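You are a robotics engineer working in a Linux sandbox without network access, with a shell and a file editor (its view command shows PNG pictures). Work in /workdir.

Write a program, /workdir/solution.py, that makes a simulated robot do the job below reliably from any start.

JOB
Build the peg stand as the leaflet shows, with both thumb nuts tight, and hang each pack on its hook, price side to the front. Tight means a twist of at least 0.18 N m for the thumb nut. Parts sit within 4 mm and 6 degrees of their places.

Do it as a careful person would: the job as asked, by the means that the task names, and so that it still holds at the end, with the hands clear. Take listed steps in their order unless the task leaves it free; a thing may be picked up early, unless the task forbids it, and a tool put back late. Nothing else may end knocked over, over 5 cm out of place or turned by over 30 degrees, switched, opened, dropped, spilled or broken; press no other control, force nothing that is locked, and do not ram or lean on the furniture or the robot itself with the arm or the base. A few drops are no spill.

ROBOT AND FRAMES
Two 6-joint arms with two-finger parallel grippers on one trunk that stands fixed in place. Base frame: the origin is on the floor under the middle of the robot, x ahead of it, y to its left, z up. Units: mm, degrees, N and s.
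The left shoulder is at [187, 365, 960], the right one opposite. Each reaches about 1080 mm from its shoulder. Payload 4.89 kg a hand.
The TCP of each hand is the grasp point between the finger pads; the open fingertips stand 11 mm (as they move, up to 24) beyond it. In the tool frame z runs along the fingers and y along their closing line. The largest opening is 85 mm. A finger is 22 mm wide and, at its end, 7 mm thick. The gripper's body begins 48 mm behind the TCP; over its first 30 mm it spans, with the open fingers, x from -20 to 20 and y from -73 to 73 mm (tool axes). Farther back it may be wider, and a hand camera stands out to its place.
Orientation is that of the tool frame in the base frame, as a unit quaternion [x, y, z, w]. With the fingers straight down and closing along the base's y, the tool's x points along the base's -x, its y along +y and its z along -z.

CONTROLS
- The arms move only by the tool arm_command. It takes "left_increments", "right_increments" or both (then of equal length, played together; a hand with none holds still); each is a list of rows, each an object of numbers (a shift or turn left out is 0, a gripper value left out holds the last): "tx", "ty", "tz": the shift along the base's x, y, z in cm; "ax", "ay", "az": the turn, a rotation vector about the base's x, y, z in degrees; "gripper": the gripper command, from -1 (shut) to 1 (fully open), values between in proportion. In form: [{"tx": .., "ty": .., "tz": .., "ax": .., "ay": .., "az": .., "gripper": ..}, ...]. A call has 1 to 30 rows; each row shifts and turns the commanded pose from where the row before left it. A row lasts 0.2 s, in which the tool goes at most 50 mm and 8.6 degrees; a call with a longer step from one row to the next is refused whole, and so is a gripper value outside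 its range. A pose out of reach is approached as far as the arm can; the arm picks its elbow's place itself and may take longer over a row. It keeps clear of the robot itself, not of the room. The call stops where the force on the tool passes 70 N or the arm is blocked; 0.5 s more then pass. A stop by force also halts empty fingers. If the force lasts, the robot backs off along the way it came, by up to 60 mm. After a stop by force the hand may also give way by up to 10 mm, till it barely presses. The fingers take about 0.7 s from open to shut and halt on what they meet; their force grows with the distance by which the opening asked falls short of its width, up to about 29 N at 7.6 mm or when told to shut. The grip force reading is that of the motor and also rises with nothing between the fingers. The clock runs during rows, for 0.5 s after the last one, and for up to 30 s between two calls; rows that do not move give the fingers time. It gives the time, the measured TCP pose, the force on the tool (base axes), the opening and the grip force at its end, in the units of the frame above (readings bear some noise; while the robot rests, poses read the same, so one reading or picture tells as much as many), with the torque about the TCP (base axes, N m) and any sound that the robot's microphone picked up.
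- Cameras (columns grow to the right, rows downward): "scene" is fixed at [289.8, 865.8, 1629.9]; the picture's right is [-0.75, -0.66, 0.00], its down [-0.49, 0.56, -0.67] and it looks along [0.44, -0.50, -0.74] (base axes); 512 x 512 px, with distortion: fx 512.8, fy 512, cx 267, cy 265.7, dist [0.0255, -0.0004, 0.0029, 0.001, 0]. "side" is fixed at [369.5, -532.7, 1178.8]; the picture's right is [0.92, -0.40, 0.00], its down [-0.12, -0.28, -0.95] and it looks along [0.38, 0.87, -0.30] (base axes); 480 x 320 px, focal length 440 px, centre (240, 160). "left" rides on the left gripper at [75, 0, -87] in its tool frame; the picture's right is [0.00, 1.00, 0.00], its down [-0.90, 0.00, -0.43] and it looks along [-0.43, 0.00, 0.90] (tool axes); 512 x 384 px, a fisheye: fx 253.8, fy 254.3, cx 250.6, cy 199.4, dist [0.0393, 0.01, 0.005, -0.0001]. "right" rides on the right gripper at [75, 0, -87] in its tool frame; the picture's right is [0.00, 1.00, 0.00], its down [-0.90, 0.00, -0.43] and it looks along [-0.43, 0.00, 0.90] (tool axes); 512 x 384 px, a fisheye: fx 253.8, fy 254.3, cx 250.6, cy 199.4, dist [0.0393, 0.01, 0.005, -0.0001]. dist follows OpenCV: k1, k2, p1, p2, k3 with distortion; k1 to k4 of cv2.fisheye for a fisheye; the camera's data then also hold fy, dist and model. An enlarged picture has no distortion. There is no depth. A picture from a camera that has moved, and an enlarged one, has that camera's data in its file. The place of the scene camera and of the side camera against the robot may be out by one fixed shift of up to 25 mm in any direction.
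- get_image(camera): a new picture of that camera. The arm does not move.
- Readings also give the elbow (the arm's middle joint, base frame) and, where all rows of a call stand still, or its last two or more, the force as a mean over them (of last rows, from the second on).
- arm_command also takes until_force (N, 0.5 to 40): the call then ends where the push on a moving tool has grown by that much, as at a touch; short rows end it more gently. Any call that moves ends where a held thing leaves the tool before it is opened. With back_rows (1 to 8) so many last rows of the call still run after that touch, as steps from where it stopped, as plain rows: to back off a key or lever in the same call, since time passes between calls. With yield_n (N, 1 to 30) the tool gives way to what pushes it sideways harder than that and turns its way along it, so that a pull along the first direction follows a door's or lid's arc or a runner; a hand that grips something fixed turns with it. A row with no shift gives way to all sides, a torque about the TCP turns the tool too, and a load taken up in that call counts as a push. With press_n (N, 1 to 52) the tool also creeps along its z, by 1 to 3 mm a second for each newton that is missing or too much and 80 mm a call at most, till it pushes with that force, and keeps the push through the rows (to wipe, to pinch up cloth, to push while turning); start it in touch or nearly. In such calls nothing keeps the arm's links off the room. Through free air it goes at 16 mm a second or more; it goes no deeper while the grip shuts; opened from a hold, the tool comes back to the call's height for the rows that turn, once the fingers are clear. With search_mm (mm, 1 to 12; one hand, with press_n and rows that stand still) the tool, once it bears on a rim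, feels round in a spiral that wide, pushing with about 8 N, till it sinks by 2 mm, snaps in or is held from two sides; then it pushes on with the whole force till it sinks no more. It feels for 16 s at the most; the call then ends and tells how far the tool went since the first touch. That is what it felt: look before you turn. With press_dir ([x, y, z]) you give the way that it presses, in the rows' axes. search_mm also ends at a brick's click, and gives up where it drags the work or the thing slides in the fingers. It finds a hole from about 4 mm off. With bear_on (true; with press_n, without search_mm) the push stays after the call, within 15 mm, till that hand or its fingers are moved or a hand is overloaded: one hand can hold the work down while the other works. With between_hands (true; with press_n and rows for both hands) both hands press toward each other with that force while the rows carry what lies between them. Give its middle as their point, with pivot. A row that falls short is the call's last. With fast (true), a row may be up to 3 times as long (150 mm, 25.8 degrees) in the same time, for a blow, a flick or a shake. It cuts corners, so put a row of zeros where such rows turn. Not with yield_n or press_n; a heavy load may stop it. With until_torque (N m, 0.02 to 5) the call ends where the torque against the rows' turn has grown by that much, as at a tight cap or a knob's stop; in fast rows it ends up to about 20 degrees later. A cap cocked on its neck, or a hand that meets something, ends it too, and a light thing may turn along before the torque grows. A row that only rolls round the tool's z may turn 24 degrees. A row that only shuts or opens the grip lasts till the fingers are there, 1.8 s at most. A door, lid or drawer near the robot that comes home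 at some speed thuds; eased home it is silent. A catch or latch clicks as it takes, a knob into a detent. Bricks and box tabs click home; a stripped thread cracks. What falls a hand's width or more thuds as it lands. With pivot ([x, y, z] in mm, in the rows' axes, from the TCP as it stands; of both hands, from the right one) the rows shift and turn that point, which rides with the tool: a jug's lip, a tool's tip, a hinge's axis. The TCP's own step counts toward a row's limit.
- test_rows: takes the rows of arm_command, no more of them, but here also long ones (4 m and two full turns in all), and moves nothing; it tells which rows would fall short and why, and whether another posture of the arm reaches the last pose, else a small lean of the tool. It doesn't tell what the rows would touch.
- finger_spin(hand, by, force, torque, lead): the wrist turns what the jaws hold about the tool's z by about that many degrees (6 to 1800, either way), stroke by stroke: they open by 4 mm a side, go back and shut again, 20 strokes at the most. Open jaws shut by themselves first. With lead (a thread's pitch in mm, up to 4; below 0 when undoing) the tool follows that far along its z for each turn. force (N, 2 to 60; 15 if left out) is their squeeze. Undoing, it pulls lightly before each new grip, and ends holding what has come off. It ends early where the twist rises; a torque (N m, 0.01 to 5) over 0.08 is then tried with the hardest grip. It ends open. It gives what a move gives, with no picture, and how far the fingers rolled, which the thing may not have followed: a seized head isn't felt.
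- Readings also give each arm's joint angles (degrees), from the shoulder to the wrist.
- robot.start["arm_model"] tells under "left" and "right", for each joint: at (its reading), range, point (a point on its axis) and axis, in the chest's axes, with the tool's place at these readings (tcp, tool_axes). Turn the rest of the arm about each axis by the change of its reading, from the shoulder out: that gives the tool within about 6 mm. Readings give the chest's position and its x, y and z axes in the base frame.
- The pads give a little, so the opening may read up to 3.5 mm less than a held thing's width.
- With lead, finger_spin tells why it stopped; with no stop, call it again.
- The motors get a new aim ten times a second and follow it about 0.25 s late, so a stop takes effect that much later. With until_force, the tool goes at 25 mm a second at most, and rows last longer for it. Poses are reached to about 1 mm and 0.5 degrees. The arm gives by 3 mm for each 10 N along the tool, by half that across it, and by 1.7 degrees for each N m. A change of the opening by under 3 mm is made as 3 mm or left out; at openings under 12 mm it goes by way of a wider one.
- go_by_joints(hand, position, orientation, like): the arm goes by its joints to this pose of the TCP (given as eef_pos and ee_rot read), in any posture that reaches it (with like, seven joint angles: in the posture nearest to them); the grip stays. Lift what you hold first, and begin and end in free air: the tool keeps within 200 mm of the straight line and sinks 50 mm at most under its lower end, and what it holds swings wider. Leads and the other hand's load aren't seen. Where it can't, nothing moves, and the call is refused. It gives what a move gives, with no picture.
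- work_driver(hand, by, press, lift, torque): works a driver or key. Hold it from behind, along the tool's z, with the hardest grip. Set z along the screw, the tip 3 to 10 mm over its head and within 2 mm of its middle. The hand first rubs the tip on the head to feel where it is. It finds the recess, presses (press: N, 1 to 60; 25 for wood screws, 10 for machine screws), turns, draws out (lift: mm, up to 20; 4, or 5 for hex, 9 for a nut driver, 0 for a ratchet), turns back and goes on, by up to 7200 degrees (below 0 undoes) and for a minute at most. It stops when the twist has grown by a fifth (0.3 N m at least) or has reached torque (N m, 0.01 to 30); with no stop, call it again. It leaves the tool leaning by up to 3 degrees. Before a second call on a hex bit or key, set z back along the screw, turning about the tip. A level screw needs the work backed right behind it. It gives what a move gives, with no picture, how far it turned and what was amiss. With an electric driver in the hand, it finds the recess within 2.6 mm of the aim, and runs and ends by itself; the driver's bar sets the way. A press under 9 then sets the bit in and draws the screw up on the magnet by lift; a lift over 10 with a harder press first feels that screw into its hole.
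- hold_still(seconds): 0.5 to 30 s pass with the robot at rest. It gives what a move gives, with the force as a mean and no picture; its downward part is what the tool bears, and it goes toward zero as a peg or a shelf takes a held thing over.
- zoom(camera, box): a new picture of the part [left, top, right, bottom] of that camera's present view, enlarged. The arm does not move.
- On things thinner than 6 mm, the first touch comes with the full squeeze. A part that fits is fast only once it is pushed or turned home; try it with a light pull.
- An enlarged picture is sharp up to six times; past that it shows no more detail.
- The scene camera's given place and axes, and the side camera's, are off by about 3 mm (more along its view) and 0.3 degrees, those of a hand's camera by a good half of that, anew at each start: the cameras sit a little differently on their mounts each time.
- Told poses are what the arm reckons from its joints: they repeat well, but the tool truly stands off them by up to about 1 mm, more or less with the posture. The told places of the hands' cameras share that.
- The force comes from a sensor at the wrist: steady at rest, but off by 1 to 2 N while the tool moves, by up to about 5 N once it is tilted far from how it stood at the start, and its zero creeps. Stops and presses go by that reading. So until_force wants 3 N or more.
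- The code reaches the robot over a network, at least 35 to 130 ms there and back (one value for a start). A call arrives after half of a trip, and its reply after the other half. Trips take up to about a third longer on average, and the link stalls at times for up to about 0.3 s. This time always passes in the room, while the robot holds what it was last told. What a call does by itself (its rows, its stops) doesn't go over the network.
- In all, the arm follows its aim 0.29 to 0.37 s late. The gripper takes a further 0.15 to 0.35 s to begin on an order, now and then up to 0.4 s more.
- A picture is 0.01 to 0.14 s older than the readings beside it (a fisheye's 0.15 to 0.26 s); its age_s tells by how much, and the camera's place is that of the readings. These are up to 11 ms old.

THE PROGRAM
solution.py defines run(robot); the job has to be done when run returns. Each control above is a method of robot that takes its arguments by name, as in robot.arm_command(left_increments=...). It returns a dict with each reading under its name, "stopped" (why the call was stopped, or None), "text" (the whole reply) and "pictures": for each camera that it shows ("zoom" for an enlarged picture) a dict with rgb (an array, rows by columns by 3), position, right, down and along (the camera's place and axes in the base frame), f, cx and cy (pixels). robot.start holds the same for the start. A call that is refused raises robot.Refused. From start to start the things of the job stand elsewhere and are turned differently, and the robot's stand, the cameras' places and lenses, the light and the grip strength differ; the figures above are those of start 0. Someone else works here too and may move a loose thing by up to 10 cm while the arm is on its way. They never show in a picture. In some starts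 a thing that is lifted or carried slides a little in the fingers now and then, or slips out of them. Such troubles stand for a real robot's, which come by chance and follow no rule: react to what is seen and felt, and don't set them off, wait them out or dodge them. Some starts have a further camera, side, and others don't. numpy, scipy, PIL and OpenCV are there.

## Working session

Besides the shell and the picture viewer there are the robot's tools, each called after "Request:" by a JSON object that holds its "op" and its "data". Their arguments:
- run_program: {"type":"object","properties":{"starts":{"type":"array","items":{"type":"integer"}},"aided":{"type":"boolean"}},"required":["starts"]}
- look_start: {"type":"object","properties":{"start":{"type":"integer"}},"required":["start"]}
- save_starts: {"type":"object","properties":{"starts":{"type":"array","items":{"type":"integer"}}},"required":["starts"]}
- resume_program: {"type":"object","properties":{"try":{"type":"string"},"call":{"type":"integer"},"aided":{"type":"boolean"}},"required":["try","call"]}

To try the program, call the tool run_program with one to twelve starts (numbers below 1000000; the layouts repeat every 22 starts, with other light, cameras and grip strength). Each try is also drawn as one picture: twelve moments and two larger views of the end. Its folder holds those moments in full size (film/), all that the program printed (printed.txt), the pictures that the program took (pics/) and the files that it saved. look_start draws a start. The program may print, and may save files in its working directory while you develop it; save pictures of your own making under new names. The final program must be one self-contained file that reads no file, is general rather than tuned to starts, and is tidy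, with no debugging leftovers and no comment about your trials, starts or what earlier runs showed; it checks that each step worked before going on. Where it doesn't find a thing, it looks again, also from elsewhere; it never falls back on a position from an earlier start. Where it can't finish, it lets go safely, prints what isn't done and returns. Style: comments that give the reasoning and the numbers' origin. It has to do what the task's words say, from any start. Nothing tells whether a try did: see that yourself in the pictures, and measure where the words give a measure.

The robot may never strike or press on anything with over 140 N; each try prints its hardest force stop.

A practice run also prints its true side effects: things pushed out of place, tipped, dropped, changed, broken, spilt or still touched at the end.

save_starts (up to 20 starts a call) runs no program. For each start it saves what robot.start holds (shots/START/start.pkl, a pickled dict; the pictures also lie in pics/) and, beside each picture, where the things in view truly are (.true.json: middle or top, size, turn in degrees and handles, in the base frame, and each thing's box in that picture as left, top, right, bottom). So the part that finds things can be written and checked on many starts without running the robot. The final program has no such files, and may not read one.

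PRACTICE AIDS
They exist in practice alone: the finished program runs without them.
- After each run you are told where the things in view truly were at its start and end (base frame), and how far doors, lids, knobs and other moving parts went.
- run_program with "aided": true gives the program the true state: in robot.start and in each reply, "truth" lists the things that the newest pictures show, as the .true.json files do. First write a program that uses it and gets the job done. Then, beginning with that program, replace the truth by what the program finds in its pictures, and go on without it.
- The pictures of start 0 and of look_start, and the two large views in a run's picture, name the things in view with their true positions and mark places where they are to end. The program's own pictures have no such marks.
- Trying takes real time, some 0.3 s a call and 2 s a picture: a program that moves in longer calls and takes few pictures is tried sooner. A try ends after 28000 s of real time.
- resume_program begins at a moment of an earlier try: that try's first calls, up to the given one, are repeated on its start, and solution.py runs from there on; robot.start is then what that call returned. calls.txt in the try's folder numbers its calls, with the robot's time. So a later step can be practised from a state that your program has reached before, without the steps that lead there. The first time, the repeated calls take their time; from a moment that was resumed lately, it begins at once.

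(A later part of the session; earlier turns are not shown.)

```bash
cd /workdir && cat src/30_vision.py; cat dev/log.py dev/tools.py dev/quiet.py dev/build.sh dev/res.sh
```

```text
# ----------------------------------------------------------------------------------------------
# Vision. A part is found by laying its edges over a picture and moving it till they meet edges
# there. That needs no fixed colour or brightness, and the same code serves all parts and cameras.
# ----------------------------------------------------------------------------------------------

# A hand's camera sits about 2 mm and 0.2 degrees off its told place, says the robot's data.
MOUNT_SLACK = (2.0, 2.0, 3.5, 0.25, 0.25, 0.25)


class Mount(Adjustable):
    """What is learnt about a camera: the correction to its told pose, in its own frame, and the
    colour in which it shows grey."""

    def __init__(self):
        super().__init__(np.eye(4), MOUNT_SLACK, np.eye(4))
        self.grey = np.ones(3)


class View:
    """A picture with its camera, and the bodies (hands, mostly) that may be in the way."""

    def __init__(self, picture, mount, blockers=()):
        self.rgb, self.mount, self.blockers = np.asarray(picture["rgb"]), mount, list(blockers)
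        self.told = frame(picture["position"], picture["along"], np.array(picture["down"]))
        self.focal = np.array([picture["f"], picture.get("fy", picture["f"])])
        self.centre = np.array([picture["cx"], picture["cy"]])
        self.fisheye = picture["dist"] if picture.get("model") == "fisheye" else None
        self.size = np.array(self.rgb.shape[1::-1])

    @property
    def pose(self):
        return self.told @ self.mount.pose

    def project(self, points, pose=None):
        local = apply(inverse(self.pose if pose is None else pose), points)
        if self.fisheye is None:
            return self.centre + self.focal * local[..., :2] / np.maximum(local[..., 2:], 1e-3)
        aside = np.maximum(np.linalg.norm(local[..., :2], axis=-1, keepdims=True), 1e-9)
        angle = np.arctan2(aside, local[..., 2:])
        bent = angle * (1 + sum(k * angle ** (2 * i + 2) for i, k in enumerate(self.fisheye)))
        return self.centre + self.focal * local[..., :2] * bent / aside

    def on_plane(self, pixels, point, normal=Z):
        """Where the lines of sight through the pixels meet a plane."""
        flat = (np.atleast_2d(pixels) - self.centre) / self.focal
        if self.fisheye is not None:
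            flat = cv2.fisheye.undistortPoints(flat[None], np.eye(3), np.array(self.fisheye))[0]
        rays = np.column_stack([flat, np.ones(len(flat))]) @ self.pose[:3, :3].T
        eye = place(self.pose)
        return eye + rays * (np.dot(point - eye, normal) / (rays @ normal))[:, None]

    def pixel_size(self, point):
        return np.linalg.norm(point - place(self.pose)) / self.focal[0]

    def inside(self, pixels, border=3):
        return ((pixels >= border) & (pixels < self.size - 1 - border)).all(axis=-1)

    def hidden(self, points, bodies=(), grow=-0.12):
        """Which points the blockers or the given bodies cover. A body is taken a little smaller
        than it is, or it would cover its own edges."""
        eye, hidden = place(self.pose), np.zeros(len(points), bool)
        for body in self.blockers:
            hidden |= body.hides(points, eye, 0.8)
        for body in bodies:
            hidden |= body.hides(points, eye, grow)
        return hidden

    def smooth(self, blur):
        """Brightness and two colour channels, scaled so that the grain has a slope of 1."""
        picture = cv2.cvtColor(self.rgb, cv2.COLOR_RGB2YCrCb).astype(np.float32)
        picture = cv2.GaussianBlur(picture, (0, 0), blur)
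        slopes = np.hypot(*np.gradient(picture, axis=(0, 1)))[::3, ::3]
        # Most of any picture is plain, so the lower quartile shows the grain alone.
        return picture / np.float32(np.percentile(slopes, 25, axis=(0, 1)) + 0.12 / blur)

    @functools.lru_cache(maxsize=18)
    def edginess(self, blur):
        """For 12 directions, from -100 to 100: how surely an edge runs across it at each pixel.

        Six times the grain counts half, so a faint edge counts and a glaring one does not outvote
        the rest. Print and clutter change both along and across, and so cancel.
        """
        v, u = np.gradient(self.smooth(blur), axis=(0, 1))
        uu, uv, vv = (np.einsum("ijk,ijk->ij", *pair) for pair in ((u, u), (u, v), (v, v)))
        sure = np.zeros((12, *uu.shape), np.int8)
        for index, angle in enumerate(np.radians(np.arange(12) * 15, dtype=np.float32)):
            power = np.cos(angle) ** 2 * uu + np.sin(2 * angle) * uv + np.sin(angle) ** 2 * vv
            sure[index, 1:-1, 1:-1] = (100 * power / (power + 36))[1:-1, 1:-1]
        return sure - np.roll(sure, 6, axis=0)

    def mask(self, colour):
        return colour_mask(self.rgb / self.mount.grey, colour)

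    def pixels_of(self, points, bodies=()):
        """Which points are in plain view, and their rows and columns."""
        pixels = self.project(points)
        shown = self.inside(pixels) & ~self.hidden(points, bodies)
        return shown, tuple(np.round(pixels[shown]).astype(int).T[::-1])

    def edges(self, body, others, pixels_apart):
        """The body's visible edge points, in its own frame, and their normals in the picture."""
        skin = apply(body.pose, body.shape.skin[::7])
        skin = skin[self.inside(self.project(skin), -30)]
        if not len(skin):
            return np.zeros((0, 3)), np.zeros((0, 2))
        local, tangents = body.shape.edge_points(apply(inverse(body.pose), place(self.pose)),
                                                 pixels_apart * self.pixel_size(skin.mean(axis=0)))
        pixels = self.project(apply(body.pose, local))
        keep = self.inside(pixels)
        keep[keep] = ~self.hidden(apply(body.pose, local[keep]), [body, *others])
        local, tangents, pixels = local[keep], tangents[keep], pixels[keep]
        along = self.project(apply(body.pose, local + 0.01 * tangents)) - pixels
        along /= np.maximum(np.linalg.norm(along, axis=1, keepdims=True), 1e-12)
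        return local, along[:, ::-1] * (-1, 1)


def colour_mask(balanced, colour):
    """Where a picture has the colour. Hue and colourfulness are taken from the ratios of the
    channels, which do not change with the brightness."""
    red, green, blue = np.log(cv2.GaussianBlur(balanced, (0, 0), 1.0) + 6).transpose(2, 0, 1)
    tint = red - (green + blue) / 2, (green - blue) * 0.866
    hue, spread, least, most = colour
    return ((np.abs((heading(tint) - hue + 180) % 360 - 180) <= spread)
            & (least <= np.hypot(*tint)) & (np.hypot(*tint) < most))


def sample(picture, pixels):
    """The picture's values at pixels of any array shape, interpolated."""
    flat = np.asarray(pixels, np.float32).reshape(-1, 2)
    padded = np.zeros((-(-len(flat) // 1024) * 1024, 2), np.float32)
    padded[:len(flat)] = flat
    values = cv2.remap(picture, padded.reshape(-1, 1024, 2), None, cv2.INTER_LINEAR,
                       borderMode=cv2.BORDER_REPLICATE)
    return values.reshape(len(padded), -1)[:len(flat)].reshape(np.shape(pixels)[:-1] + (-1,))


def match(views, body, moves, step, others=()):
    """For each of the moves, which lie step mm apart: how well the body's edges then meet those
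    of some enlarged pictures, from about 0 to 1."""
    total, count = np.zeros(len(moves)), 25     # so that a few lucky points score little
    for view in views:
        blur = float(2 ** np.clip(np.round(np.log2(step / 2 / view.pixel_size(body.middle))), 0, 3))
        local, normals = view.edges(body, others, 3 + 2 * blur)
        direction = np.round(heading(normals.T) / 15).astype(int) % 12
        # At most 16 points for each direction, so that a long part's ends have their say.
        keep = [index for group in (np.flatnonzero(direction == way) for way in range(12))
                for index in group[::len(group) // 16 + 1]]
        if keep:
            points = np.float32(apply(inverse(view.pose) @ body.pose, local[keep]))
            x, y, z = np.float32(moves @ view.pose[:3, :3]).T[:, :, None] + points.T[:, None]
            u, v = (np.clip(aside / z * float(focal) + float(centre + 0.5), 0, size - 1).astype(int)
                    for aside, focal, centre, size in zip((x, y), view.focal, view.centre, view.size))
            total += view.edginess(blur)[direction[keep], v, u].sum(axis=1)
            count += len(keep)
    return total / count / 100


def search(views, body, reach, axes=(X, Y, Z), turns=(0 * Z,), others=(), steps=8):
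    """Try the body on a grid, reach mm to each side along the axes, and turned at its pivot by
    each of the rotation vectors. Moves it to the best place, or to the nearer of two that are
    nearly as good, and gives the score."""
    spots = grid(*[np.linspace(-1, 1, 2 * steps + 1)] * len(axes))
    moves, pivot, best = reach * spots @ np.array(axes), place(body.pose @ body.pivot), (-1, None)
    for vector, size in zip(turns, np.linalg.norm(turns, axis=1)):
        pose = shift(pivot) @ turn(vector) @ shift(-pivot) @ body.pose
        scores = (match(views, Body(body.shape, pose), moves, reach / steps, others)
                  - 0.02 * (np.linalg.norm(spots, axis=1) + size / max(1, np.abs(turns).max())))
        if scores.max() > best[0]:
            best = scores.max(), shift(moves[scores.argmax()]) @ pose
    body.pose = best[1]
    return best[0]


def nearest_edges(view, pixels, normals, reach):
    """For each pixel, how far along its normal the likeliest edge lies, and how clear it is.

    Rounded corners and shadows lay further edges beside the true ones. So all pixels first vote
    on one shift of the whole outline, and each then takes the clearest edge near that.
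    """
    offsets = np.arange(-1.5 * reach - 5, 1.5 * reach + 5.1, 0.5)
    along = normals[:, ::-1] * (-1, 1)
    spots = (pixels[:, None, None] + offsets[:, None, None] * normals[:, None, None]
             + np.array([-2.5, 0, 2.5])[:, None] * along[:, None, None])
    profiles = sample(view.smooth(1.0), spots).mean(axis=2)
    change = np.linalg.norm(profiles[:, 4:] - profiles[:, :-4], axis=2) / 2
    before, here, after = change[:, :-2], change[:, 1:-1], change[:, 2:]
    offsets, rows, width = offsets[3:-3], np.arange(len(pixels)), max(1.5, reach / 4)
    rival = 0.5 * here.max(axis=1, keepdims=True)
    clear = here ** 2 / (here ** 2 + rival ** 2 + 25.0) * ((here >= before) & (here > after))

    shifts = grid(*[np.linspace(-reach, reach, 17)] * 2)
    shifts = shifts[np.linalg.norm(shifts, axis=1) <= reach]
    spread = cv2.GaussianBlur(clear, (0, 1), 2 * width)
    votes = spread[rows, np.round(2 * (shifts @ normals.T - offsets[0])).astype(int)].sum(axis=1)
    expected = normals @ shifts[np.argmax(votes * (1 - 0.1 * (shifts ** 2).sum(axis=1) / reach ** 2))]

    score = clear * np.exp(-0.5 * ((offsets - expected[:, None]) / width) ** 2)
    pick = rows, np.argmax(score, axis=1)
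    curve = np.minimum(before[pick] - 2 * here[pick] + after[pick], -1e-6)
    fine = np.clip(0.5 * (before[pick] - after[pick]) / curve, -0.5, 0.5)
    return offsets[pick[1]] + 0.5 * fine, score[pick] / 0.8


def fit(views, bodies, mounts=(), others=(), reach=5.0):
    """Move the bodies and the mounts, each within its slack, till the edges meet the pictures'.

    reach is how many pixels off they may be at first. Gives the least of the bodies' supports.
    """
    free = [thing for thing in (*bodies, *mounts) if thing.slack.any()]
    slack = np.concatenate([thing.slack for thing in free] or [[]])
    steps = np.concatenate([thing.step for thing in free] or [[]])
    for round_, span in enumerate(np.r_[np.geomspace(reach, 1.5, 6), 1.5, 1.5]):
        if round_ % 3 == 0:
            seen = [(view, body, *view.edges(body, [b for b in (*bodies, *others) if b is not body],
                                             6)) for view in views for body in bodies]
            seen = [entry for entry in seen if len(entry[2])]
        # The unknowns are in units of the slack. The pull back to the first guess fades for one
        # that is far out, so that a real slide in one direction is not spread over the others.
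        moved = steps / np.where(slack, slack, np.inf)
        pull = 1 / (1 + (moved / 3) ** 2)
        matrix, vector = np.diag(pull), -pull * moved
        votes = {body: [np.zeros(3)] for body in bodies}
        for view, body, local, normals in seen:
            pixels = view.project(apply(body.pose, local))
            miss, clear = nearest_edges(view, pixels, normals, span)
            # Rounded corners put real edges some 0.3 mm off the model's.
            unsure = 0.5 + 0.3 / view.pixel_size(apply(body.pose, local.mean(axis=0)))
            votes[body].append(clear * (np.abs(miss) < 0.5 + 1.3 * unsure))
            effect = np.zeros((len(local), len(slack)))
            for index in np.flatnonzero(slack):
                thing, first = free[index // 6], index - index % 6
                if thing in (body, view.mount):
                    pose = thing.stepped(steps[first:first + 6]
                                         + 0.01 * slack[index] * np.eye(6)[index % 6])
                    new = (view.project(apply(pose, local)) if thing is body
                           else view.project(apply(body.pose, local), view.told @ pose))
                    effect[:, index] = 100 * ((new - pixels) * normals).sum(axis=1)
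            # Points on one edge err alike, so a whole outline counts as 30 points at the most.
            weight = clear / (1 + (miss / span) ** 2) / unsure ** 2 * min(1, 30 / len(local))
            matrix = matrix + effect.T @ (weight[:, None] * effect)
            vector = vector + effect.T @ (weight * miss)
        steps = steps + slack * np.linalg.solve(matrix, vector)
        for index, thing in enumerate(free):
            thing.pose = thing.stepped(steps[6 * index:6 * index + 6])
    for body in bodies:
        body.support = np.concatenate(votes[body]).mean()
    return min(body.support for body in bodies)


# ---- dev logging
import time as _time
_DEV = {'link': None, 'calls': 0, 'n': 0}
np.set_printoptions(precision=1, suppress=True, linewidth=200)
def _fmt(a):
    if isinstance(a, (float, np.floating)): return f'{a:.2f}'
    if isinstance(a, np.ndarray) and a.shape == (4, 4):
        return f"{place(a)}r{Rotation.from_matrix(a[:3,:3]).as_rotvec(degrees=True)}"
    return str(a)
def log(*a):
    link = _DEV['link']
    t = link.readings.get('clock', 0) if link else 0
    print(f"[{_DEV['calls']} {t:.0f}s]", *map(_fmt, a), flush=True)
_call = Link.call
def _logged_call(self, control, **arguments):
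    _DEV['link'] = self; _DEV['calls'] += 1
    reply = _call(self, control, **arguments)
    if reply.get('stopped') and 'as much as was asked' not in reply['stopped']: log('STOP', reply['stopped'][:200])
    for line in reply.get('text', '').splitlines():
        if any(w in line.lower() for w in ('sound', 'thud', 'click', 'crack', 'microphone')): log('SOUND', line[:200])
    return reply
Link.call = _logged_call
_NAMES = {id(POST): 'post', id(RAIL): 'rail', id(NUT): 'nut', id(HOOK): 'hook', id(PACK): 'pack', id(FOOT): 'foot'}
def err(body):
    link = _DEV['link']; T = [t for t in (link.readings.get('truth') or []) if _NAMES[id(body.shape)] in t['name'].split() and 'centre' in t] if link else []
    if not T: return f'{body.middle} m{body.merit:.2f} s{body.support:.2f}'
    t = min(T, key=lambda t: np.linalg.norm(body.middle - t['centre']))
    return f"{body.middle} m{body.merit:.2f} s{body.support:.2f} t{angle_between(axis_of(body.pose, 2), Z):.0f}/{t.get('tilt')} err{body.at(*_MID.get(id(body.shape), body.shape.middle)) - t['centre']}"
def snap(name, views, bodies, others=()):
    ims = []
    for v in views:
        im = (255 * (v.rgb / 255.) ** 0.65).astype(np.uint8)
        for b in bodies:
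            loc, n = v.edges(b, [o for o in (*bodies, *others) if o is not b], 6)
            for p in v.project(apply(b.pose, loc)):
                cv2.circle(im, tuple(np.round(p * 16).astype(int)), 10, (0, 255, 0), -1, cv2.LINE_AA, 4)
        ims.append(cv2.copyMakeBorder(im, 0, 512 - im.shape[0], 0, 512 - im.shape[1], cv2.BORDER_CONSTANT))
    import pickle
    pack = lambda b: (_NAMES.get(id(b.shape)) or getattr(b.shape, 'opening', 85), b.pose, b.guess, b.slack, b.pivot)
    pickle.dump(dict(views=[(v.told, v.focal, v.mount.pose, v.mount.grey, [pack(b) for b in v.blockers]) for v in views], bodies=[pack(b) for b in bodies], others=[pack(b) for b in others if b not in bodies],
                     truth=_DEV['link'].readings.get('truth')), open(f"o{_DEV['calls']:04d}_{name.replace(' ', '_')}.pkl", 'wb'))
    if ims: cv2.imwrite(f"o{_DEV['calls']:04d}_{name.replace(' ', '_')}.jpg", np.hstack(ims)[..., ::-1])
def checkpoint(job):
    import pickle
    bodies = lambda bs: [(b.pose, b.merit) for b in bs]
    st = dict(foot=job.foot.pose, mounts=[(a.mount.pose, a.mount.grey) for a in (job.arm, job.helper)], model=job.link.readings['arm_model'], order=job.order,
              board=(job.board.pose, place(job.board.shape.solids[0].pose), job.board.shape.solids[0].half), strays=[k.name for k in job.strays], surveys=job.surveys,
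              loose={k.name: bodies(bs) for k, bs in job.loose.items()},
              seats={s.name: (s.part and s.part.pose, s.done, s.stale, s.setbacks) for s in job.seats})
    if not job.arm.load: pickle.dump(st, open(f"state{_DEV['calls']:04d}.pkl", 'wb')); log('checkpoint')
def trace(e):
    if not isinstance(e, Trouble):
        import traceback; print('TRACE', ' < '.join(f"{f.name}:{f.line}"[:70] for f in traceback.extract_tb(e.__traceback__)[::-1][:3]))
def fallen(seat):
    return [([int(v) for v in t['centre']], t['yaw'], t['tilt']) for t in _DEV['link'].readings.get('truth') or [] if 'yaw' in t and _NAMES[id(seat.kind.shape)] in t['name'].split()]
_hand_shape = hand_shape
def hand_shape(opening):
    shape = _hand_shape(opening); shape.opening = opening
    return shape
_MID = {id(POST): (0, 0, 105.5), id(NUT): (0, 0, 9)}
def load_state(job, st):
    K = {k.name: k for k in SUPPLY}
    job.foot = Body(FOOT, st['foot']); job.order = st['order']; job.seats = plan_stand(job.foot, job.order); job.surveys = st.get('surveys', 1)
    pose, mid, half = st.get('board', (st['foot'], (-65, 0, 125), (160, 440, 125)))
    job.board = Body(Shape([Solid(shift(mid), half)], spacing=400), pose); job.strays = {K[n] for n in st.get('strays', [])}
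    for a, (p, g) in zip((job.arm, job.helper), st['mounts']): a.mount.pose, a.mount.grey = p, g
    if isinstance(st['loose'], dict): job.loose = {K[n]: [Body(K[n].shape, p) for p, m in bs] for n, bs in st['loose'].items()}
    else:
        for n, p, _ in st['loose']: job.loose.setdefault(K[n], []).append(Body(K[n].shape, p))
    for s in job.seats:
        if s.name in st['seats']:
            p, s.done, s.stale, s.setbacks = (*st['seats'][s.name], False, 0)[:4]; s.part = None if p is None else Body(s.kind.shape, p)
    return job
def restore(robot, blob, calls):
    import pickle, base64
    st = pickle.loads(base64.b64decode(blob)); _DEV['calls'] = calls
    robot.start['arm_model'] = st['model']
    job = Job(robot); _DEV['link'] = job.link
    return load_state(job, st)
import json,glob,sys,os
_src=''.join(open(f).read() for f in sorted(glob.glob('/workdir/src/*.py')))
exec(compile(_src,'src','exec'),globals())
np.set_printoptions(precision=2,suppress=True,linewidth=170)
def loadpic(f):
    f=f.replace('.png','').replace('.json','')
    c=json.load(open(f+'.json')); c['rgb']=cv2.imread(f+'.png')[...,::-1].copy(); return c
MOUNT_T=frame((75,0,-87),(-0.4312,0,0.9023),np.array([-0.9023,0,-0.4312]))
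def loadview(f,mount=None,opening=None):
    v=View(loadpic(f),mount or Mount()); v.name=f
    v.tool=v.told@inverse(MOUNT_T)
    if opening is not None: v.blockers=[Body(hand_shape(opening),v.tool)]
    return v
def overlay(v,bodies,k=1.5,gamma=0.65,others=()):
    im=cv2.resize((255*(v.rgb/255.)**gamma).astype(np.uint8),None,fx=k,fy=k,interpolation=cv2.INTER_CUBIC)
    for b in bodies:
        loc,n=v.edges(b,[o for o in (*bodies,*others) if o is not b],6)
        for p in v.project(apply(b.pose,loc)):
            cv2.circle(im,tuple(np.round(((p+.5)*k-.5)*16).astype(int)),12,(0,255,0),-1,cv2.LINE_AA,4)
    return im
def sheet(ims,out,cols=3):
    h=max(i.shape[0] for i in ims);w=max(i.shape[1] for i in ims); rows=-(-len(ims)//cols)
    M=np.zeros((h*rows,w*cols,3),np.uint8)
    for k,i in enumerate(ims): M[k//cols*h:k//cols*h+i.shape[0],k%cols*w:k%cols*w+i.shape[1]]=i
    cv2.imwrite(out,M[...,::-1])
def show(p): return f"{place(p)} r{Rotation.from_matrix(p[:3,:3]).as_rotvec(degrees=True)}"
def calib010(s):
    fs=sorted(glob.glob(f'/workdir/runs/010_start{s}/pics/*_zoom.png'))
    m=Mount(); V=[loadview(f,m,85) for f in fs[3:16]]
    foot=Body(FOOT,shift(860,370,749),(2,2,2,.2,.2,1)); fit(V,[foot],[m],reach=14)
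    return m,foot,fs
def wire(v,body,im,k=1,col=(255,255,0)):
    for so in body.shape.solids:
        c=np.array(list(itertools.product((-1,1),repeat=3)))
        for i in range(8):
            for j in range(i):
                if np.abs(c[i]-c[j]).sum()==2:
                    pts=apply(body.pose@so.pose,np.linspace(c[i],c[j],8)*so.half)
                    if (apply(inverse(v.pose),pts)[:,2]<5).any(): continue
                    p=((v.project(pts)+.5)*k-.5)
                    cv2.polylines(im,[np.round(p*16).astype(np.int32)],False,col,1,cv2.LINE_AA,4)
    return im
def survey011(s):
    fs=sorted(glob.glob(f'/workdir/runs/011_start{s}/pics/*_zoom.png')); m=Mount()
    V=[loadview(f,m,85) for f in fs]
    T=json.load(open(f'/workdir/runs/011_start{s}/truth.json'))
    return m,V,T
def setgrey(m,V):
    sh,px=V[0].pixels_of(apply(shift(860,370,749),grid(range(-50,10,5),range(-100,101,10),[6])))
    g=np.median(V[0].rgb[px],axis=0); m.grey=g/g.mean()
def log(*a): pass
def snap(*a): pass
def err(*a): return ''
import pickle
SH=dict(post=POST,rail=RAIL,nut=NUT,hook=HOOK,pack=PACK,foot=FOOT)
def unpack(t):
    b=Body(SH[t[0]] if t[0] in SH else hand_shape(t[0]),t[1],t[3],t[4]); b.guess=t[2]; return b
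@functools.lru_cache(None)
def picindex(d): return [(f,json.load(open(f))) for f in sorted(glob.glob(d+'/pics/*.json'))]
def replay(f):
    """views, bodies, others, truth of a snap() pickle"""
    S=pickle.load(open(f.replace('.jpg','.pkl'),'rb')); V=[]; d=os.path.dirname(f)
    for told,focal,mp,grey,bl in S['views']:
        c=[g for g,j in picindex(d) if 'position' in j and np.abs(np.array(j['position'])-told[:3,3]).max()<.02 and abs(j['f']-focal[0])<.5 and np.abs(np.array(j['along'])-told[:3,2]).max()<2e-3]
        m=Mount(); m.pose=mp; m.grey=grey; v=View(loadpic(c[-1]),m,[unpack(b) for b in bl]); v.name=c[-1]; V.append(v)
    return V,[unpack(b) for b in S['bodies']],[unpack(b) for b in S['others']],S['truth']
def terr(b,T):
    nm=[k for k in SH if SH[k] is b.shape][0]; c=[np.array(t['centre']) for t in T or [] if nm in t['name'].split()]
    return b.middle-min(c,key=lambda c:np.linalg.norm(c-b.middle)) if c else None
def tilt(b): return angle_between(b.pose[:3,2],Z)
def near(b,T):
    nm=[k for k in SH if SH[k] is b.shape][0]; c=[t for t in T or [] if nm in t['name'].split() and 'centre' in t]
    return min(c,key=lambda t:np.linalg.norm(np.array(t['centre'])-b.middle)) if c else None
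def kind_of(t):
    n=t['name']
    for w,k in (('post',POSTS),('rail',RAILS),('nut',NUTS),('hook',HOOKS),('infuser',PACKS['orange']),('stopper',PACKS['green']),('pourer',PACKS['blue'])):
        if w in n.split(): return k
def verdict(b,T):
    t=near(b,T); e=np.linalg.norm(b.middle-t['centre']); return f"m{getattr(b,'merit',0):.2f} e{e:.1f} t{tilt(b):.0f}/{t['tilt']}"
# dev: the full log goes to log.txt; printed.txt gets only what is notable
_logfile = open('log.txt', 'w')
_print = print
def print(*a, **k):
    line = ' '.join(map(str, a)); _logfile.write(line + '\n'); _logfile.flush()
    if not line.startswith('[') or any(w in line for w in ('SLID', 'SOUND', 'stopover', 'FOOT')) or ('STOP' in line and 'torque grew' not in line): _print(line[:170], flush=True)
#!/bin/bash
# build.sh final | dev [extra files]   (lines ending in #dev are dropped from the final build)
cd /workdir
if [ "$1" = final ]; then cat src/*.py | grep -v '#dev$' > solution.py; else shift; cat src/*.py dev/log.py "$@" > solution.py; fi
python3 -m py_compile solution.py && rm -rf __pycache__
#!/bin/bash
# res.sh RUNDIR CALL < body : dev build whose run() restores the checkpoint and runs the (indented) body with `job`
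cd /workdir
{ echo "def run(robot):"; echo "    job = restore(robot, '$(base64 -w0 runs/$1/state$(printf %04d $2).pkl)', $2)"; cat; } > /tmp/res.py
dev/build.sh dev /tmp/res.py
```

```bash
cd /workdir && grep -v "settle\|  more\|helper" runs/020_start3/log.txt | cut -c1-210 | sed -n 1,175p
```

```text
[16 23s] foot [859.5 369.6 748.9]r[ 0.  0. -0.] 0.76 board [794.6 369.7 873.9] [155. 430. 125.]
[16 23s] stock post  [709.3 700.5 853.2] m0.63 s0.65 t0/0 err[-0.7  0.5 -0.2]; [708.  610.8 864. ] m0.60 s0.66 t0/0 err[-2.   0.8 10.6];
[16 23s] stock orange pack  [852.5  68.  805.9] m0.73 s0.77 t2/0 err[-2.5  0.   0.9];
[16 23s] stock green pack  [853.2 -18.6 804.8] m0.72 s0.78 t1/0 err[-1.8  0.4 -0.2];
[16 23s] stock blue pack  [854.9 154.8 807.5] m0.73 s0.78 t2/0 err[-0.1 -0.2  2.5];
[16 23s] stock rail  [670.4 371.1 761.6] m0.69 s0.70 t0/0 err[-0.6  0.1  0.6]; [762.2 405.8 768.4] m0.28 s0.28 t0/0 err[91.2 34.8  7.4];
[16 23s] stock thumb nut  [714.2 130.  757.5] m0.69 s0.70 t0/0 err[-0.8  0.   0.5]; [714.2  45.1 757.3] m0.64 s0.66 t0/0 err[-0.8  0.1  0.3];
[16 23s] stock hook  [864.8 670.2 774.7] m0.62 s0.63 t0/1 err[ 3.8  0.2 -6.3]; [860.5 594.5 782.6] m0.54 s0.54 t1/1 err[-0.5 -0.5  1.6]; [849.8 154.6 775.3] m0.28 s0.32 t3/1 err[ -11.2 -440.4   -5.7]; [854.1 -6
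[42 98s] calibrated 13 [859.6 369.2 748.6]r[ 0.   0.  -0.1] 0.63 [-1.1 -0.6 -0.6]r[-0.2 -0.1 -0. ]
[45 103s] order [(('orange', 'green', 'blue'), 0.48), (('orange', 'blue', 'green'), 0.0)]
[45 103s] checkpoint
[49 110s] examined post [710.  609.3 853.6] m0.65 s0.70 t0/0 err[-0.  -0.7  0.3]
[49 110s] plan  0 0.14 0 [859.8 499.2 754.7]r[ 0.   0.  -0.1]
[51 114s] hover 0.75 [709.9 609.2 853.6] m0.00 s0.71 t0/0 err[-0.1 -0.8  0.2]
[54 120s] gripped 15.80 [710.  609.4 917.2]r[  -0.6 -179.9    0.3]
[61 130s] in hand  [ 0.4 -1.  -0.3] 0.52 [ 0.4 -2.  -0.2] 0.52 [859.9 499.9 924.7] m0.00 s0.52 t1/0 err[-0.2 -1.1  0.3]
[64 133s] in hand  [ 0.2 -0.1  0. ] 0.54 [ 0.2 -0.1  0. ] 0.54 [859.6 499.4 899.1] m0.00 s0.54 t0/1 err[-0.4 -0.6  0.7]
[66 139s] peck [0. 0.] True 0.89 [-0.2 -0.1  1.4]
[73 154s] check left post True [-0.6 -0.4  0.5 -0.1  0.1 -0.5] [859.4 498.9 860. ] m0.65 s0.73 t0/0 err[-0.6 -1.1  0.7]
[73 154s] checkpoint
[77 162s] examined post [709.8 699.2 854.1] m0.65 s0.69 t0/0 err[-0.2 -0.8  0.7]
[77 162s] plan  0 0.18 0 [859.5 239.2 754.6]r[ 0.   0.  -0.1]
[79 166s] hover 0.75 [709.7 699.3 853.9] m0.00 s0.71 t0/0 err[-0.3 -0.7  0.6]
[82 173s] gripped 15.80 [710.  699.5 917.5]r[  -0.9 -179.8    0.3]
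[88 184s] in hand  [ 0.3 -0.7 -0.1] 0.64 [-0.2 -1.1  0.1] 0.64 [859.4 240.2 924.9] m0.00 s0.64 t0/0 err[-0.6 -0.8  0.5]
[91 187s] in hand  [ 0.1 -0.3  0. ] 0.64 [ 1.1 -1.  -0.3] 0.63 [859.2 240.2 899.9] m0.00 s0.64 t0/0 err[-0.8 -0.8  1.5]
[93 193s] peck [0. 0.] True 1.52 [-0.5 -0.2  0.7]
[100 208s] check right post True [-0.9  0.1  0.4 -0.1  0.2 -0.8] [858.9 239.3 859.8] m0.63 s0.70 t0/0 err[-1.1 -0.7  0.5]
[100 208s] checkpoint
[104 216s] examined rail [670.2 369.7 761.7] m0.72 s0.73 t0/0 err[-0.8 -1.3  0.7]
[104 216s] plan  0 38.62 0 [859.5 369.2 929.6]r[ 0.   0.  -0.1]
[106 221s] hover 0.74 [670.3 369.6 761.5] m0.00 s0.73 t0/0 err[-0.7 -1.4  0.5]
[109 228s] gripped 5.90 [670.4 369.5 778.5]r[-96.1 152.2   0.5]
[115 239s] in hand  [-0.8  0.4 -0.1] 0.61 [-1.8  0.7 -0. ] 0.63 [ 859.8  370.6 1007.1] m0.00 s0.61 t0/0 err[-0.2 -1.4  1.1]
[118 242s] in hand  [-0.2  0.6  0.2] 0.65 [-0.2  0.6  0.2] 0.66 [860.  369.9 982.7] m0.00 s0.65 t0/0 err[ 0.  -1.1  0.7]
[120 249s] peck [0. 0.] True 0.69 [-0.5 -0.4 -1.2]
[127 263s] check rail True [  -0.3    0.7    1.6    0.3    0.  -180. ] [859.1 370.  943.8] m0.65 s0.68 t0/0 err[-0.9 -1.   1.8]
[127 263s] checkpoint
[131 271s] examined thumb nut [714.8 129.2 756.8] m0.55 s0.56 t0/0 err[-0.2 -0.8 -0.2]
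[131 271s] plan  0 3.70 0 [859.7 499.1 961.6]r[ 0.   0.  -0.1]
[133 276s] hover 0.27 [714.8 129.3 756.8] m0.00 s0.46 t0/0 err[-0.2 -0.7 -0.2]
[136 282s] gripped 0.00 [714.7 129.3 776.5]r[-23.2 178.3  -0.1]
left thumb nut: the fingers did not close on the thumb nut
[137 284s] recover [714.3 129.  776.6]r[  23.4 -178.4   -0. ] 0.00 False [([803, 87, 758], -87.0, 0), ([715, 45, 758], -90.0, 0)]
[139 288s] checkpoint
[143 295s] check left post True [-0.3 -0.5  1.1 -0.2  0.1 -0.6] [859.8 499.  860.6] m0.60 s0.73 t0/0 err[-0.2 -1.   1.2]
[147 303s] check rail True [  -0.5    0.5    1.5    0.4   -0.1 -179.9] [859.1 369.9 943.6] m0.67 s0.69 t0/0 err[-0.9 -1.1  1.6]
[151 312s] examined thumb nut [714.3 129.1 756.4] m0.00 s0.05 t0/0 err[-0.7 84.1 -0.6]
[163 331s] stock orange pack  [855.8  66.6 808.6] m0.80 s0.81 t2/0 err[ 0.8 -1.4  3.6];
[163 331s] stock green pack  [856.6 -21.  807.1] m0.83 s0.85 t2/0 err[ 1.6 -2.   2.1];
[163 331s] stock blue pack  [855.6 153.6 809.4] m0.72 s0.76 t2/0 err[ 0.6 -1.4  4.4]; [830.  -73.4 801.6] m0.29 s0.32 t1/0 err[-25.  -54.4  -3.4];
[163 331s] stock thumb nut STRAY [714.8  43.7 757.5] m0.69 s0.70 t0/0 err[-0.2 -1.3  0.5]; [803.6  86.1 756.1] m0.66 s0.67 t0/0 err[ 0.6 -0.9 -0.9]; [889.  502.8 945.9] m0.38 s0.57 t124/0 err[ 85.2 415.9 187.3]
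[163 331s] stock hook  [860.7 593.3 784.8] m0.57 s0.58 t0/1 err[-0.3 -1.7  3.8]; [861.3 668.7 784.6] m0.55 s0.56 t1/1 err[ 0.3 -1.3  3.6]; [881.6 457.  768.6] m0.32 s0.38 t1/1 err[  20.6 -138.   -12.4]; [846.  
[167 367s] examined thumb nut [802.6  86.6 757.3] m0.54 s0.55 t0/0 err[-0.4 -0.4  0.3]
[167 367s] plan  1 1.20 0 [860.  499.3 961.6]r[ 0.   0.  -0.1]
[170 385s] hover 0.59 [802.6  86.6 757.3] m0.00 s0.57 t0/0 err[-0.4 -0.4  0.3]
[173 392s] gripped 29.70 [802.5  86.6 777. ]r[175.6 -39.4   0.3]
[179 407s] in hand  [ 0.7 -0.7 -0. ] 0.42 [  1.8   3.2 -26.1] 0.34 [ 859.6  499.3 1005. ] m0.00 s0.42 t0/1 err[-0.4 -0.7  1. ]
[182 410s] in hand  [-0.1  0.  -0.1] 0.45 [-0.1  0.  -0.1] 0.45 [860.7 499.6 979.3] m0.00 s0.45 t0/1 err[-0.3 -0.4  1.3]
[184 414s] peck [0. 0.] False 8.69 [-0.4 -0.4 -0.3]
left thumb nut: the left thumb nut meets nothing where it should sit
[185 415s] recover [860.2 499.8 998.1]r[  -0.4 -179.8    0.2] 29.70 True [([861, 500, 978], 118.0, 1), ([715, 45, 758], -90.0, 0)]
[191 437s] checkpoint
[195 446s] check left post True [-0.1 -0.7  0.9 -0.2  0.1 -1.2] [859.8 498.9 860.4] m0.60 s0.73 t0/0 err[-0.2 -1.1  1.1]
[199 454s] check rail True [  -0.3    0.6    1.3    0.5   -0.2 -180. ] [859.2 370.  943.5] m0.64 s0.67 t0/0 err[-0.8 -1.   1.5]
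[211 470s] stock orange pack  [855.3  66.6 808.6] m0.78 s0.79 t2/0 err[ 0.3 -1.4  3.6];
[211 470s] stock green pack  [855.9 -21.2 808.4] m0.69 s0.75 t3/0 err[ 0.9 -2.2  3.4];
[211 470s] stock blue pack  [854.5 154.  805.3] m0.67 s0.76 t2/0 err[-0.5 -1.   0.3];
[211 470s] stock thumb nut STRAY [800.2  85.3 760.8] m0.66 s0.67 t0/0 err[-0.8 -0.7  3.8]; [714.4  43.8 758.2] m0.65 s0.66 t0/0 err[-0.6 -1.2  1.2];
[211 470s] stock hook  [863.6 668.7 776.8] m0.59 s0.61 t0/1 err[ 2.6 -1.3 -4.2]; [862.3 744.7 778.9] m0.52 s0.53 t1/1 err[ 1.3 -0.3 -2.1]; [862.3 593.7 782.1] m0.47 s0.48 t0/1 err[ 1.3 -1.3  1.1]; [986.2 312.4 
[215 507s] examined thumb nut [800.8  85.4 757.3] m0.54 s0.55 t0/0 err[-0.2 -0.6  0.3]
[215 507s] plan  18 40.86 0 [859.9 499.3 961.6]r[ 0.   0.  -0.1]
[217 523s] hover 0.55 [800.8  85.4 757.3] m0.00 s0.55 t0/0 err[-0.2 -0.6  0.3]
[220 530s] gripped 29.70 [800.7  85.5 777. ]r[-51.8 172.1  -0.3]
[221 532s] STOP stopped in row 10 (left hand): the held thing left the tool; the commanded pose is now the measured one
left thumb nut: a move stopped in row 10 (left hand): the held thing left the tool; the commanded pose is now the measured one
[222 534s] recover [800.3  84.9 813.6]r[-52.  172.1  -0.4] 0.00 False [([802, 88, 758], -88.0, 0), ([715, 45, 758], -90.0, 0)]
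[224 538s] checkpoint
[228 546s] check left post True [-0.3 -0.3  1.2 -0.1 -0.  -1. ] [859.5 499.1 860.7] m0.58 s0.71 t0/0 err[-0.5 -0.9  1.4]
[232 554s] check rail True [ -0.    0.6   1.5  -0.6   0.3 179.9] [859.3 370.  943.6] m0.64 s0.67 t0/0 err[-0.7 -1.   1.6]
[236 562s] examined thumb nut [801.3  87.1 757.2] m0.54 s0.55 t0/0 err[-0.7 -0.9  0.2]
[236 562s] plan  19 40.89 0 [859.5 499.3 961.6]r[ 0.   0.  -0.1]
[238 575s] hover 0.52 [801.2  87.1 757.2] m0.00 s0.54 t0/0 err[-0.8 -0.9  0.2]
[241 581s] gripped 29.00 [801.1  87.2 776.9]r[-51.7 172.1  -0.2]
[247 594s] in hand  [ 0.  -0.8  0.4] 0.43 [ 0.3 -1.   1.3] 0.41 [ 859.   500.  1003.6] m0.00 s0.43 t0/1 err[-0.  -1.   0.6]
[250 597s] in hand  [ 0.  -0.2  0. ] 0.43 [  0.1   3.3 -27.6] 0.35 [858.9 500.2 978.7] m0.00 s0.43 t0/1 err[-0.1 -0.8  0.7]
[252 600s] peck [0. 0.] True 2.06 [-0.5 -0.3  1.7]
[259 615s] check left thumb nut True [  0.2   0.5   1.   -0.   -0.  179.8] [859.7 499.8 970.6] m0.57 s0.58 t0/0 err[-0.3 -0.2  0.6]
[268 633s] stroke 29.00 -165.20 [859.7 499.8 989.2] [-0.5 -0.6  2.5]
[272 644s] stroke 30.00 -165.20 [859.4 499.6 987.7] [-0.4  0.   3.2]
[276 655s] stroke 29.70 -165.10 [860.  499.7 986.2] [-0.5 -1.  -0.5]
[280 666s] stroke 29.00 -164.70 [860.2 499.8 984.6] [-0.8 -0.2  0. ]
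[284 677s] stroke 30.00 -165.10 [859.4 499.7 983.2] [ 0.1 -0.5  0. ]
[288 689s] stroke 29.70 -165.00 [859.4 499.7 982.8] [ 0.3 -0.2 -0.5]
[292 699s] STOP stopped in row 9 (left hand): the torque grew by the amount asked; the commanded pose is now the measured one
[343 750s] stroke 29.70 -162.30 [860.4 499.7 982.4] [ 0.1 -0.5  0.2]
[376 785s] stroke 29.70 104.10 [860.1 499.9 982.3] [-0.2  2.   0.1]
[382 796s] check left thumb nut True [ 0.6 -0.  -6.6 -0.  -0.  30.2] [860.1 499.3 963.1] m0.55 s0.61 t0/0 err[ 0.1 -0.7  0.1]
[382 796s] checkpoint
[386 805s] check right post True [-0.5 -0.3  1.  -0.1  0.1 -0.7] [859.1 239.  860.5] m0.54 s0.68 t0/0 err[-0.8 -1.   1.1]
[390 813s] check rail True [  0.4  -1.4   0.5  -0.7   0.3 179.6] [859.7 367.8 942.6] m0.62 s0.68 t0/0 err[-0.3 -1.2  0.6]
[394 822s] examined thumb nut [714.4  44.5 757.2] m0.55 s0.56 t0/0 err[-0.6 -0.5  0.2]
[394 822s] plan  0 0.02 0 [859.3 239.1 961.6]r[ 0.   0.  -0.1]
[396 833s] hover 0.47 [714.5  44.5 757.1] m0.00 s0.53 t0/0 err[-0.5 -0.5  0.1]
[399 840s] gripped 30.00 [714.4  44.5 776.8]r[ -0.2 179.8  -0.2]
[405 851s] in hand  [-0.3 -0.4 -0.2] 0.43 [-0.3 -0.5 -1. ] 0.44 [ 859.1  239.7 1003.4] m0.00 s0.43 t0/1 err[ 0.1 -0.3  0.4]
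[408 854s] in hand  [ 0.1 -0.2 -0.2] 0.46 [ 0.1 -0.2 -0.2] 0.46 [859.1 239.4 978.4] m0.00 s0.46 t0/1 err[ 0.1 -0.6  0.4]
[410 858s] peck [0. 0.] True 1.51 [-0.2  0.   1. ]
[417 872s] check right thumb nut True [-0.3 -0.1  1.1 -0.3 -0.2  0.2] [859.  239.  970.7] m0.60 s0.62 t0/0 err[ 0.  -1.   0.7]
[426 890s] stroke 29.70 -164.70 [859.3 238.9 989.1] [-0.1 -0.2  0.4]
[430 901s] stroke 30.00 -165.10 [859.4 239.3 987.8] [-0.2  0.5 -0.2]
[434 912s] stroke 29.00 -165.10 [859.4 239.3 986.4] [-0.8  0.2  0.1]
[438 922s] stroke 29.70 -165.10 [859.1 239.  985.3] [-0.3 -0.1  0.7]
[442 933s] stroke 30.00 -164.90 [859.  239.2 983.5] [-0.6  0.6  0.8]
[446 944s] stroke 29.70 -165.40 [859.7 239.2 982.2] [-0.8  1.  -0.9]
[450 954s] STOP stopped in row 10 (left hand): the torque grew by the amount asked; the commanded pose is now the measured one
[498 1001s] stroke 30.00 -166.50 [859.2 239.2 982.3] [ 0.4 -0.3  0.1]
[621 1126s] stroke 29.70 -164.70 [859.2 239.  982.3] [ 0.5 -0.2 -0.8]
[663 1173s] stroke 29.70 76.50 [859.2 238.9 983.2] [ 0.   0.2 -0.6]
[669 1183s] check right thumb nut True [-0.6 -0.1 -6.6  0.  -0.   0.2] [858.7 238.9 963.1] m0.54 s0.60 t0/0 err[-0.3 -0.1  0.1]
[669 1183s] checkpoint
[673 1191s] check rail True [  1.1  -1.1   0.8  -0.8   0.3 179.4] [860.4 368.1 943. ] m0.62 s0.70 t1/0 err[-0.6 -0.9  1. ]
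[677 1200s] examined hook [861.6 594.4 781.5] m0.53 s0.55 t0/1 err[ 0.6 -0.6  0.5]
[677 1200s] plan  0 45.19 0 [861.4 443.  950.6]r[ 0.   0.  -0.7]
[679 1204s] hover 0.51 [861.2 594.5 781.8] m0.00 s0.53 t1/1 err[ 0.2 -0.5  0.8]
[682 1211s] gripped 2.30 [890.1 594.5 818.3]r[126.9 127.    0.8]
[688 1222s] in hand  [-0.1  0.  -0.2] 0.69 [ 0.1 -0.  -0.6] 0.68 [ 826.8  443.2 1004.8] m0.00 s0.69 t1/0 err[-0.2 -0.8  0.8]
[691 1225s] in hand  [ 0.2 -0.1 -0. ] 0.71 [ 2.4 -0.1 -4.2] 0.68 [827.  443.6 979.7] m0.00 s0.71 t0/1 err[-1.  -0.4  0.7]
[693 1232s] peck [0. 0.] True 1.38 [-0.1 -0.3  0.7]
[700 1248s] check left hook True [-0.3  0.   1.1 -0.3 -0.6  0.1] [827.4 443.3 943.5] m0.64 s0.73 t1/2 err[ 0.4 -0.7  0.5]
[700 1248s] checkpoint
[704 1257s] examined hook [861.4 669.3 781.8] m0.45 s0.46 t0/1 err[ 0.4 -0.7  0.8]
[704 1257s] plan  1 44.88 0 [860.5 368.1 950.6]r[ 0.   0.  -0.7]
[706 1281s] hover 0.38 [861.3 669.3 781.9] m0.00 s0.43 t1/1 err[ 0.3 -0.7  0.9]
[709 1288s] gripped 2.30 [890.2 669.5 818.4]r[-127.3  126.9   -0.8]
[711 1295s] STOP stopped in row 13 (left hand): the held thing left the tool; the commanded pose is now the measured one
[711 1295s] SOUND heard: thud
middle hook: a move stopped in row 13 (left hand): the held thing left the tool; the commanded pose is now the measured one
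[712 1296s] recover [ 854.6  369.1 1040.6]r[-126.4  127.8   -0.4] 0.00 True [([861, 745, 781], -90.0, 1), ([798, 393, 770], -90.0, 8), ([827, 444, 943], -91.0, 2)]
[713 1298s] checkpoint
[717 1304s] check rail True [  0.9  -1.2   0.3  -0.9   0.2 179.4] [860.1 368.  942.4] m0.57 s0.67 t1/0 err[ 0.1 -1.   0.4]
[729 1320s] stock orange pack  [854.6  66.6 809.9] m0.79 s0.81 t2/0 err[-0.4 -1.4  4.9];
[729 1320s] stock green pack  [853.1 -19.7 806.3] m0.71 s0.78 t2/0 err[-1.9 -0.7  1.3];
[729 1320s] stock blue pack  [854.8 153.6 810. ] m0.71 s0.77 t2/0 err[-0.2 -1.4  5. ];
[729 1320s] stock hook STRAY [798.2 392.1 771.5] m0.62 s0.63 t7/8 err[ 0.2 -0.9  1.5]; [882.9 459.4 767.5] m0.28 s0.39 t6/8 err[84.9 66.4 -2.5]; [841.9 221.8 770.5] m0.28 s0.31 t6/8 err[  43.9 -171.2    0.5];
[733 1357s] examined hook [798.4 392.5 770.2] m0.65 s0.66 t7/8 err[ 0.4 -0.5  0.2]
[733 1357s] plan stopover 18 159.61 33.66 [719.8 306.1 775.4]r[ -2.2  -5.4 -45. ]
[735 1391s] hover 0.73 [798.3 392.7 770.6] m0.00 s0.67 t7/8 err[ 0.3 -0.3  0.6]
[738 1397s] gripped 20.10 [817.6 392.6 794.6]r[  0.6 152.9  -0.2]
[739 1399s] STOP stopped in row 9 (left hand): the held thing left the tool; the commanded pose is now the measured one
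middle hook: a move stopped in row 9 (left hand): the held thing left the tool; the commanded pose is now the measured one
[740 1401s] recover [817.9 392.8 827.8]r[  0.5 152.7  -0.2] 0.00 False [([861, 745, 781], -90.0, 1), ([799, 394, 770], -90.0, 8), ([827, 444, 943], -91.0, 2)]
[742 1405s] checkpoint
[746 1414s] check rail True [  0.8  -1.1   0.6  -1.    0.2 179.4] [860.1 368.2 942.7] m0.57 s0.67 t1/0 err[ 0.1 -0.8  0.7]
[750 1423s] examined hook [798.8 392.9 770.7] m0.64 s0.66 t7/8 err[-0.2 -1.1  0.7]
[750 1423s] plan stopover 58 188.14 23.78 [696.6 296.5 775.4]r[ -4.5  -4.5 -90. ]
[752 1455s] hover 0.67 [798.7 393.  770.8] m0.00 s0.66 t7/8 err[-0.3 -1.   0.8]
[755 1462s] gripped 20.10 [807.7 392.9 790.8]r[  0.5 128.   -0.3]
[764 1491s] examined hook [895.8 499.2 771.8] m0.26 s0.29 t0/2 err[  68.8   55.2 -171.2]
[776 1530s] stock orange pack  [855.6  66.5 808.7] m0.79 s0.80 t2/0 err[ 0.6 -1.5  3.7];
[776 1530s] stock green pack  [855.6 -20.8 808.4] m0.80 s0.84 t2/0 err[ 0.6 -1.8  3.4];
[776 1530s] stock blue pack  [855.2 153.4 809.8] m0.72 s0.77 t2/0 err[ 0.2 -1.6  4.8]; [669.3 -74.7 796.1] m0.29 s0.36 t1/0 err[-185.7  -55.7   -8.9];
[776 1530s] stock hook STRAY [697.6 328.9 766. ] m0.66 s0.67 t6/8 err[-0.4 -1.1  2. ]; [883.7 457.5 766.3] m0.38 s0.44 t5/2 err[  56.7   13.5 -176.7]; [857.8 219.  767.1] m0.31 s0.33 t6/8 err[ 159.8 -111.     3
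[780 1572s] examined hook [878.4 452.5 771.5] m0.26 s0.30 t5/2 err[  51.4    8.5 -171.5]
[786 1615s] examined hook [849.3 224.4 764.7] m0.15 s0.18 t6/8 err[ 151.3 -105.6    0.7]
[790 1644s] examined hook [832.5 519.6 759. ] m0.14 s0.19 t7/2 err[   5.5   75.6 -184. ]
[794 1671s] examined hook [697.2 329.1 763.3] m0.50 s0.53 t8/8 err[-0.8 -0.9 -0.7]
[794 1671s] plan  1 24.44 0 [860.2 368.1 950.6]r[ 0.   0.  -0.6]
[796 1692s] hover 0.55 [697.3 329.1 763.1] m0.00 s0.54 t9/8 err[-0.7 -0.9 -0.9]
[799 1698s] gripped 2.30 [696.8 305.5 803.3]r[  0.7 179.2 -13.4]
[805 1711s] in hand  [-0.1 -0.3 -0. ] 0.49 [ 0.9 -1.1 -3.6] 0.45 [ 826.9  367.8 1004.9] m0.00 s0.49 t0/1 err[-0.1 -0.2 -0.1]
[808 1714s] in hand  [-0.  -0.6 -0.1] 0.52 [ 2.2 -0.9 -6.2] 0.44 [826.8 367.7 979.6] m0.00 s0.52 t0/1 err[-0.2 -0.3  0.6]
[810 1720s] peck [0. 0.] True 1.65 [ 0.6 -0.6  0.9]
[817 1735s] check middle hook True [-0.2 -0.2  1.1 -0.2 -0.6  0.2] [826.3 368.1 943.6] m0.62 s0.70 t1/2 err[-0.7 -0.9  0.6]
[817 1735s] checkpoint
```

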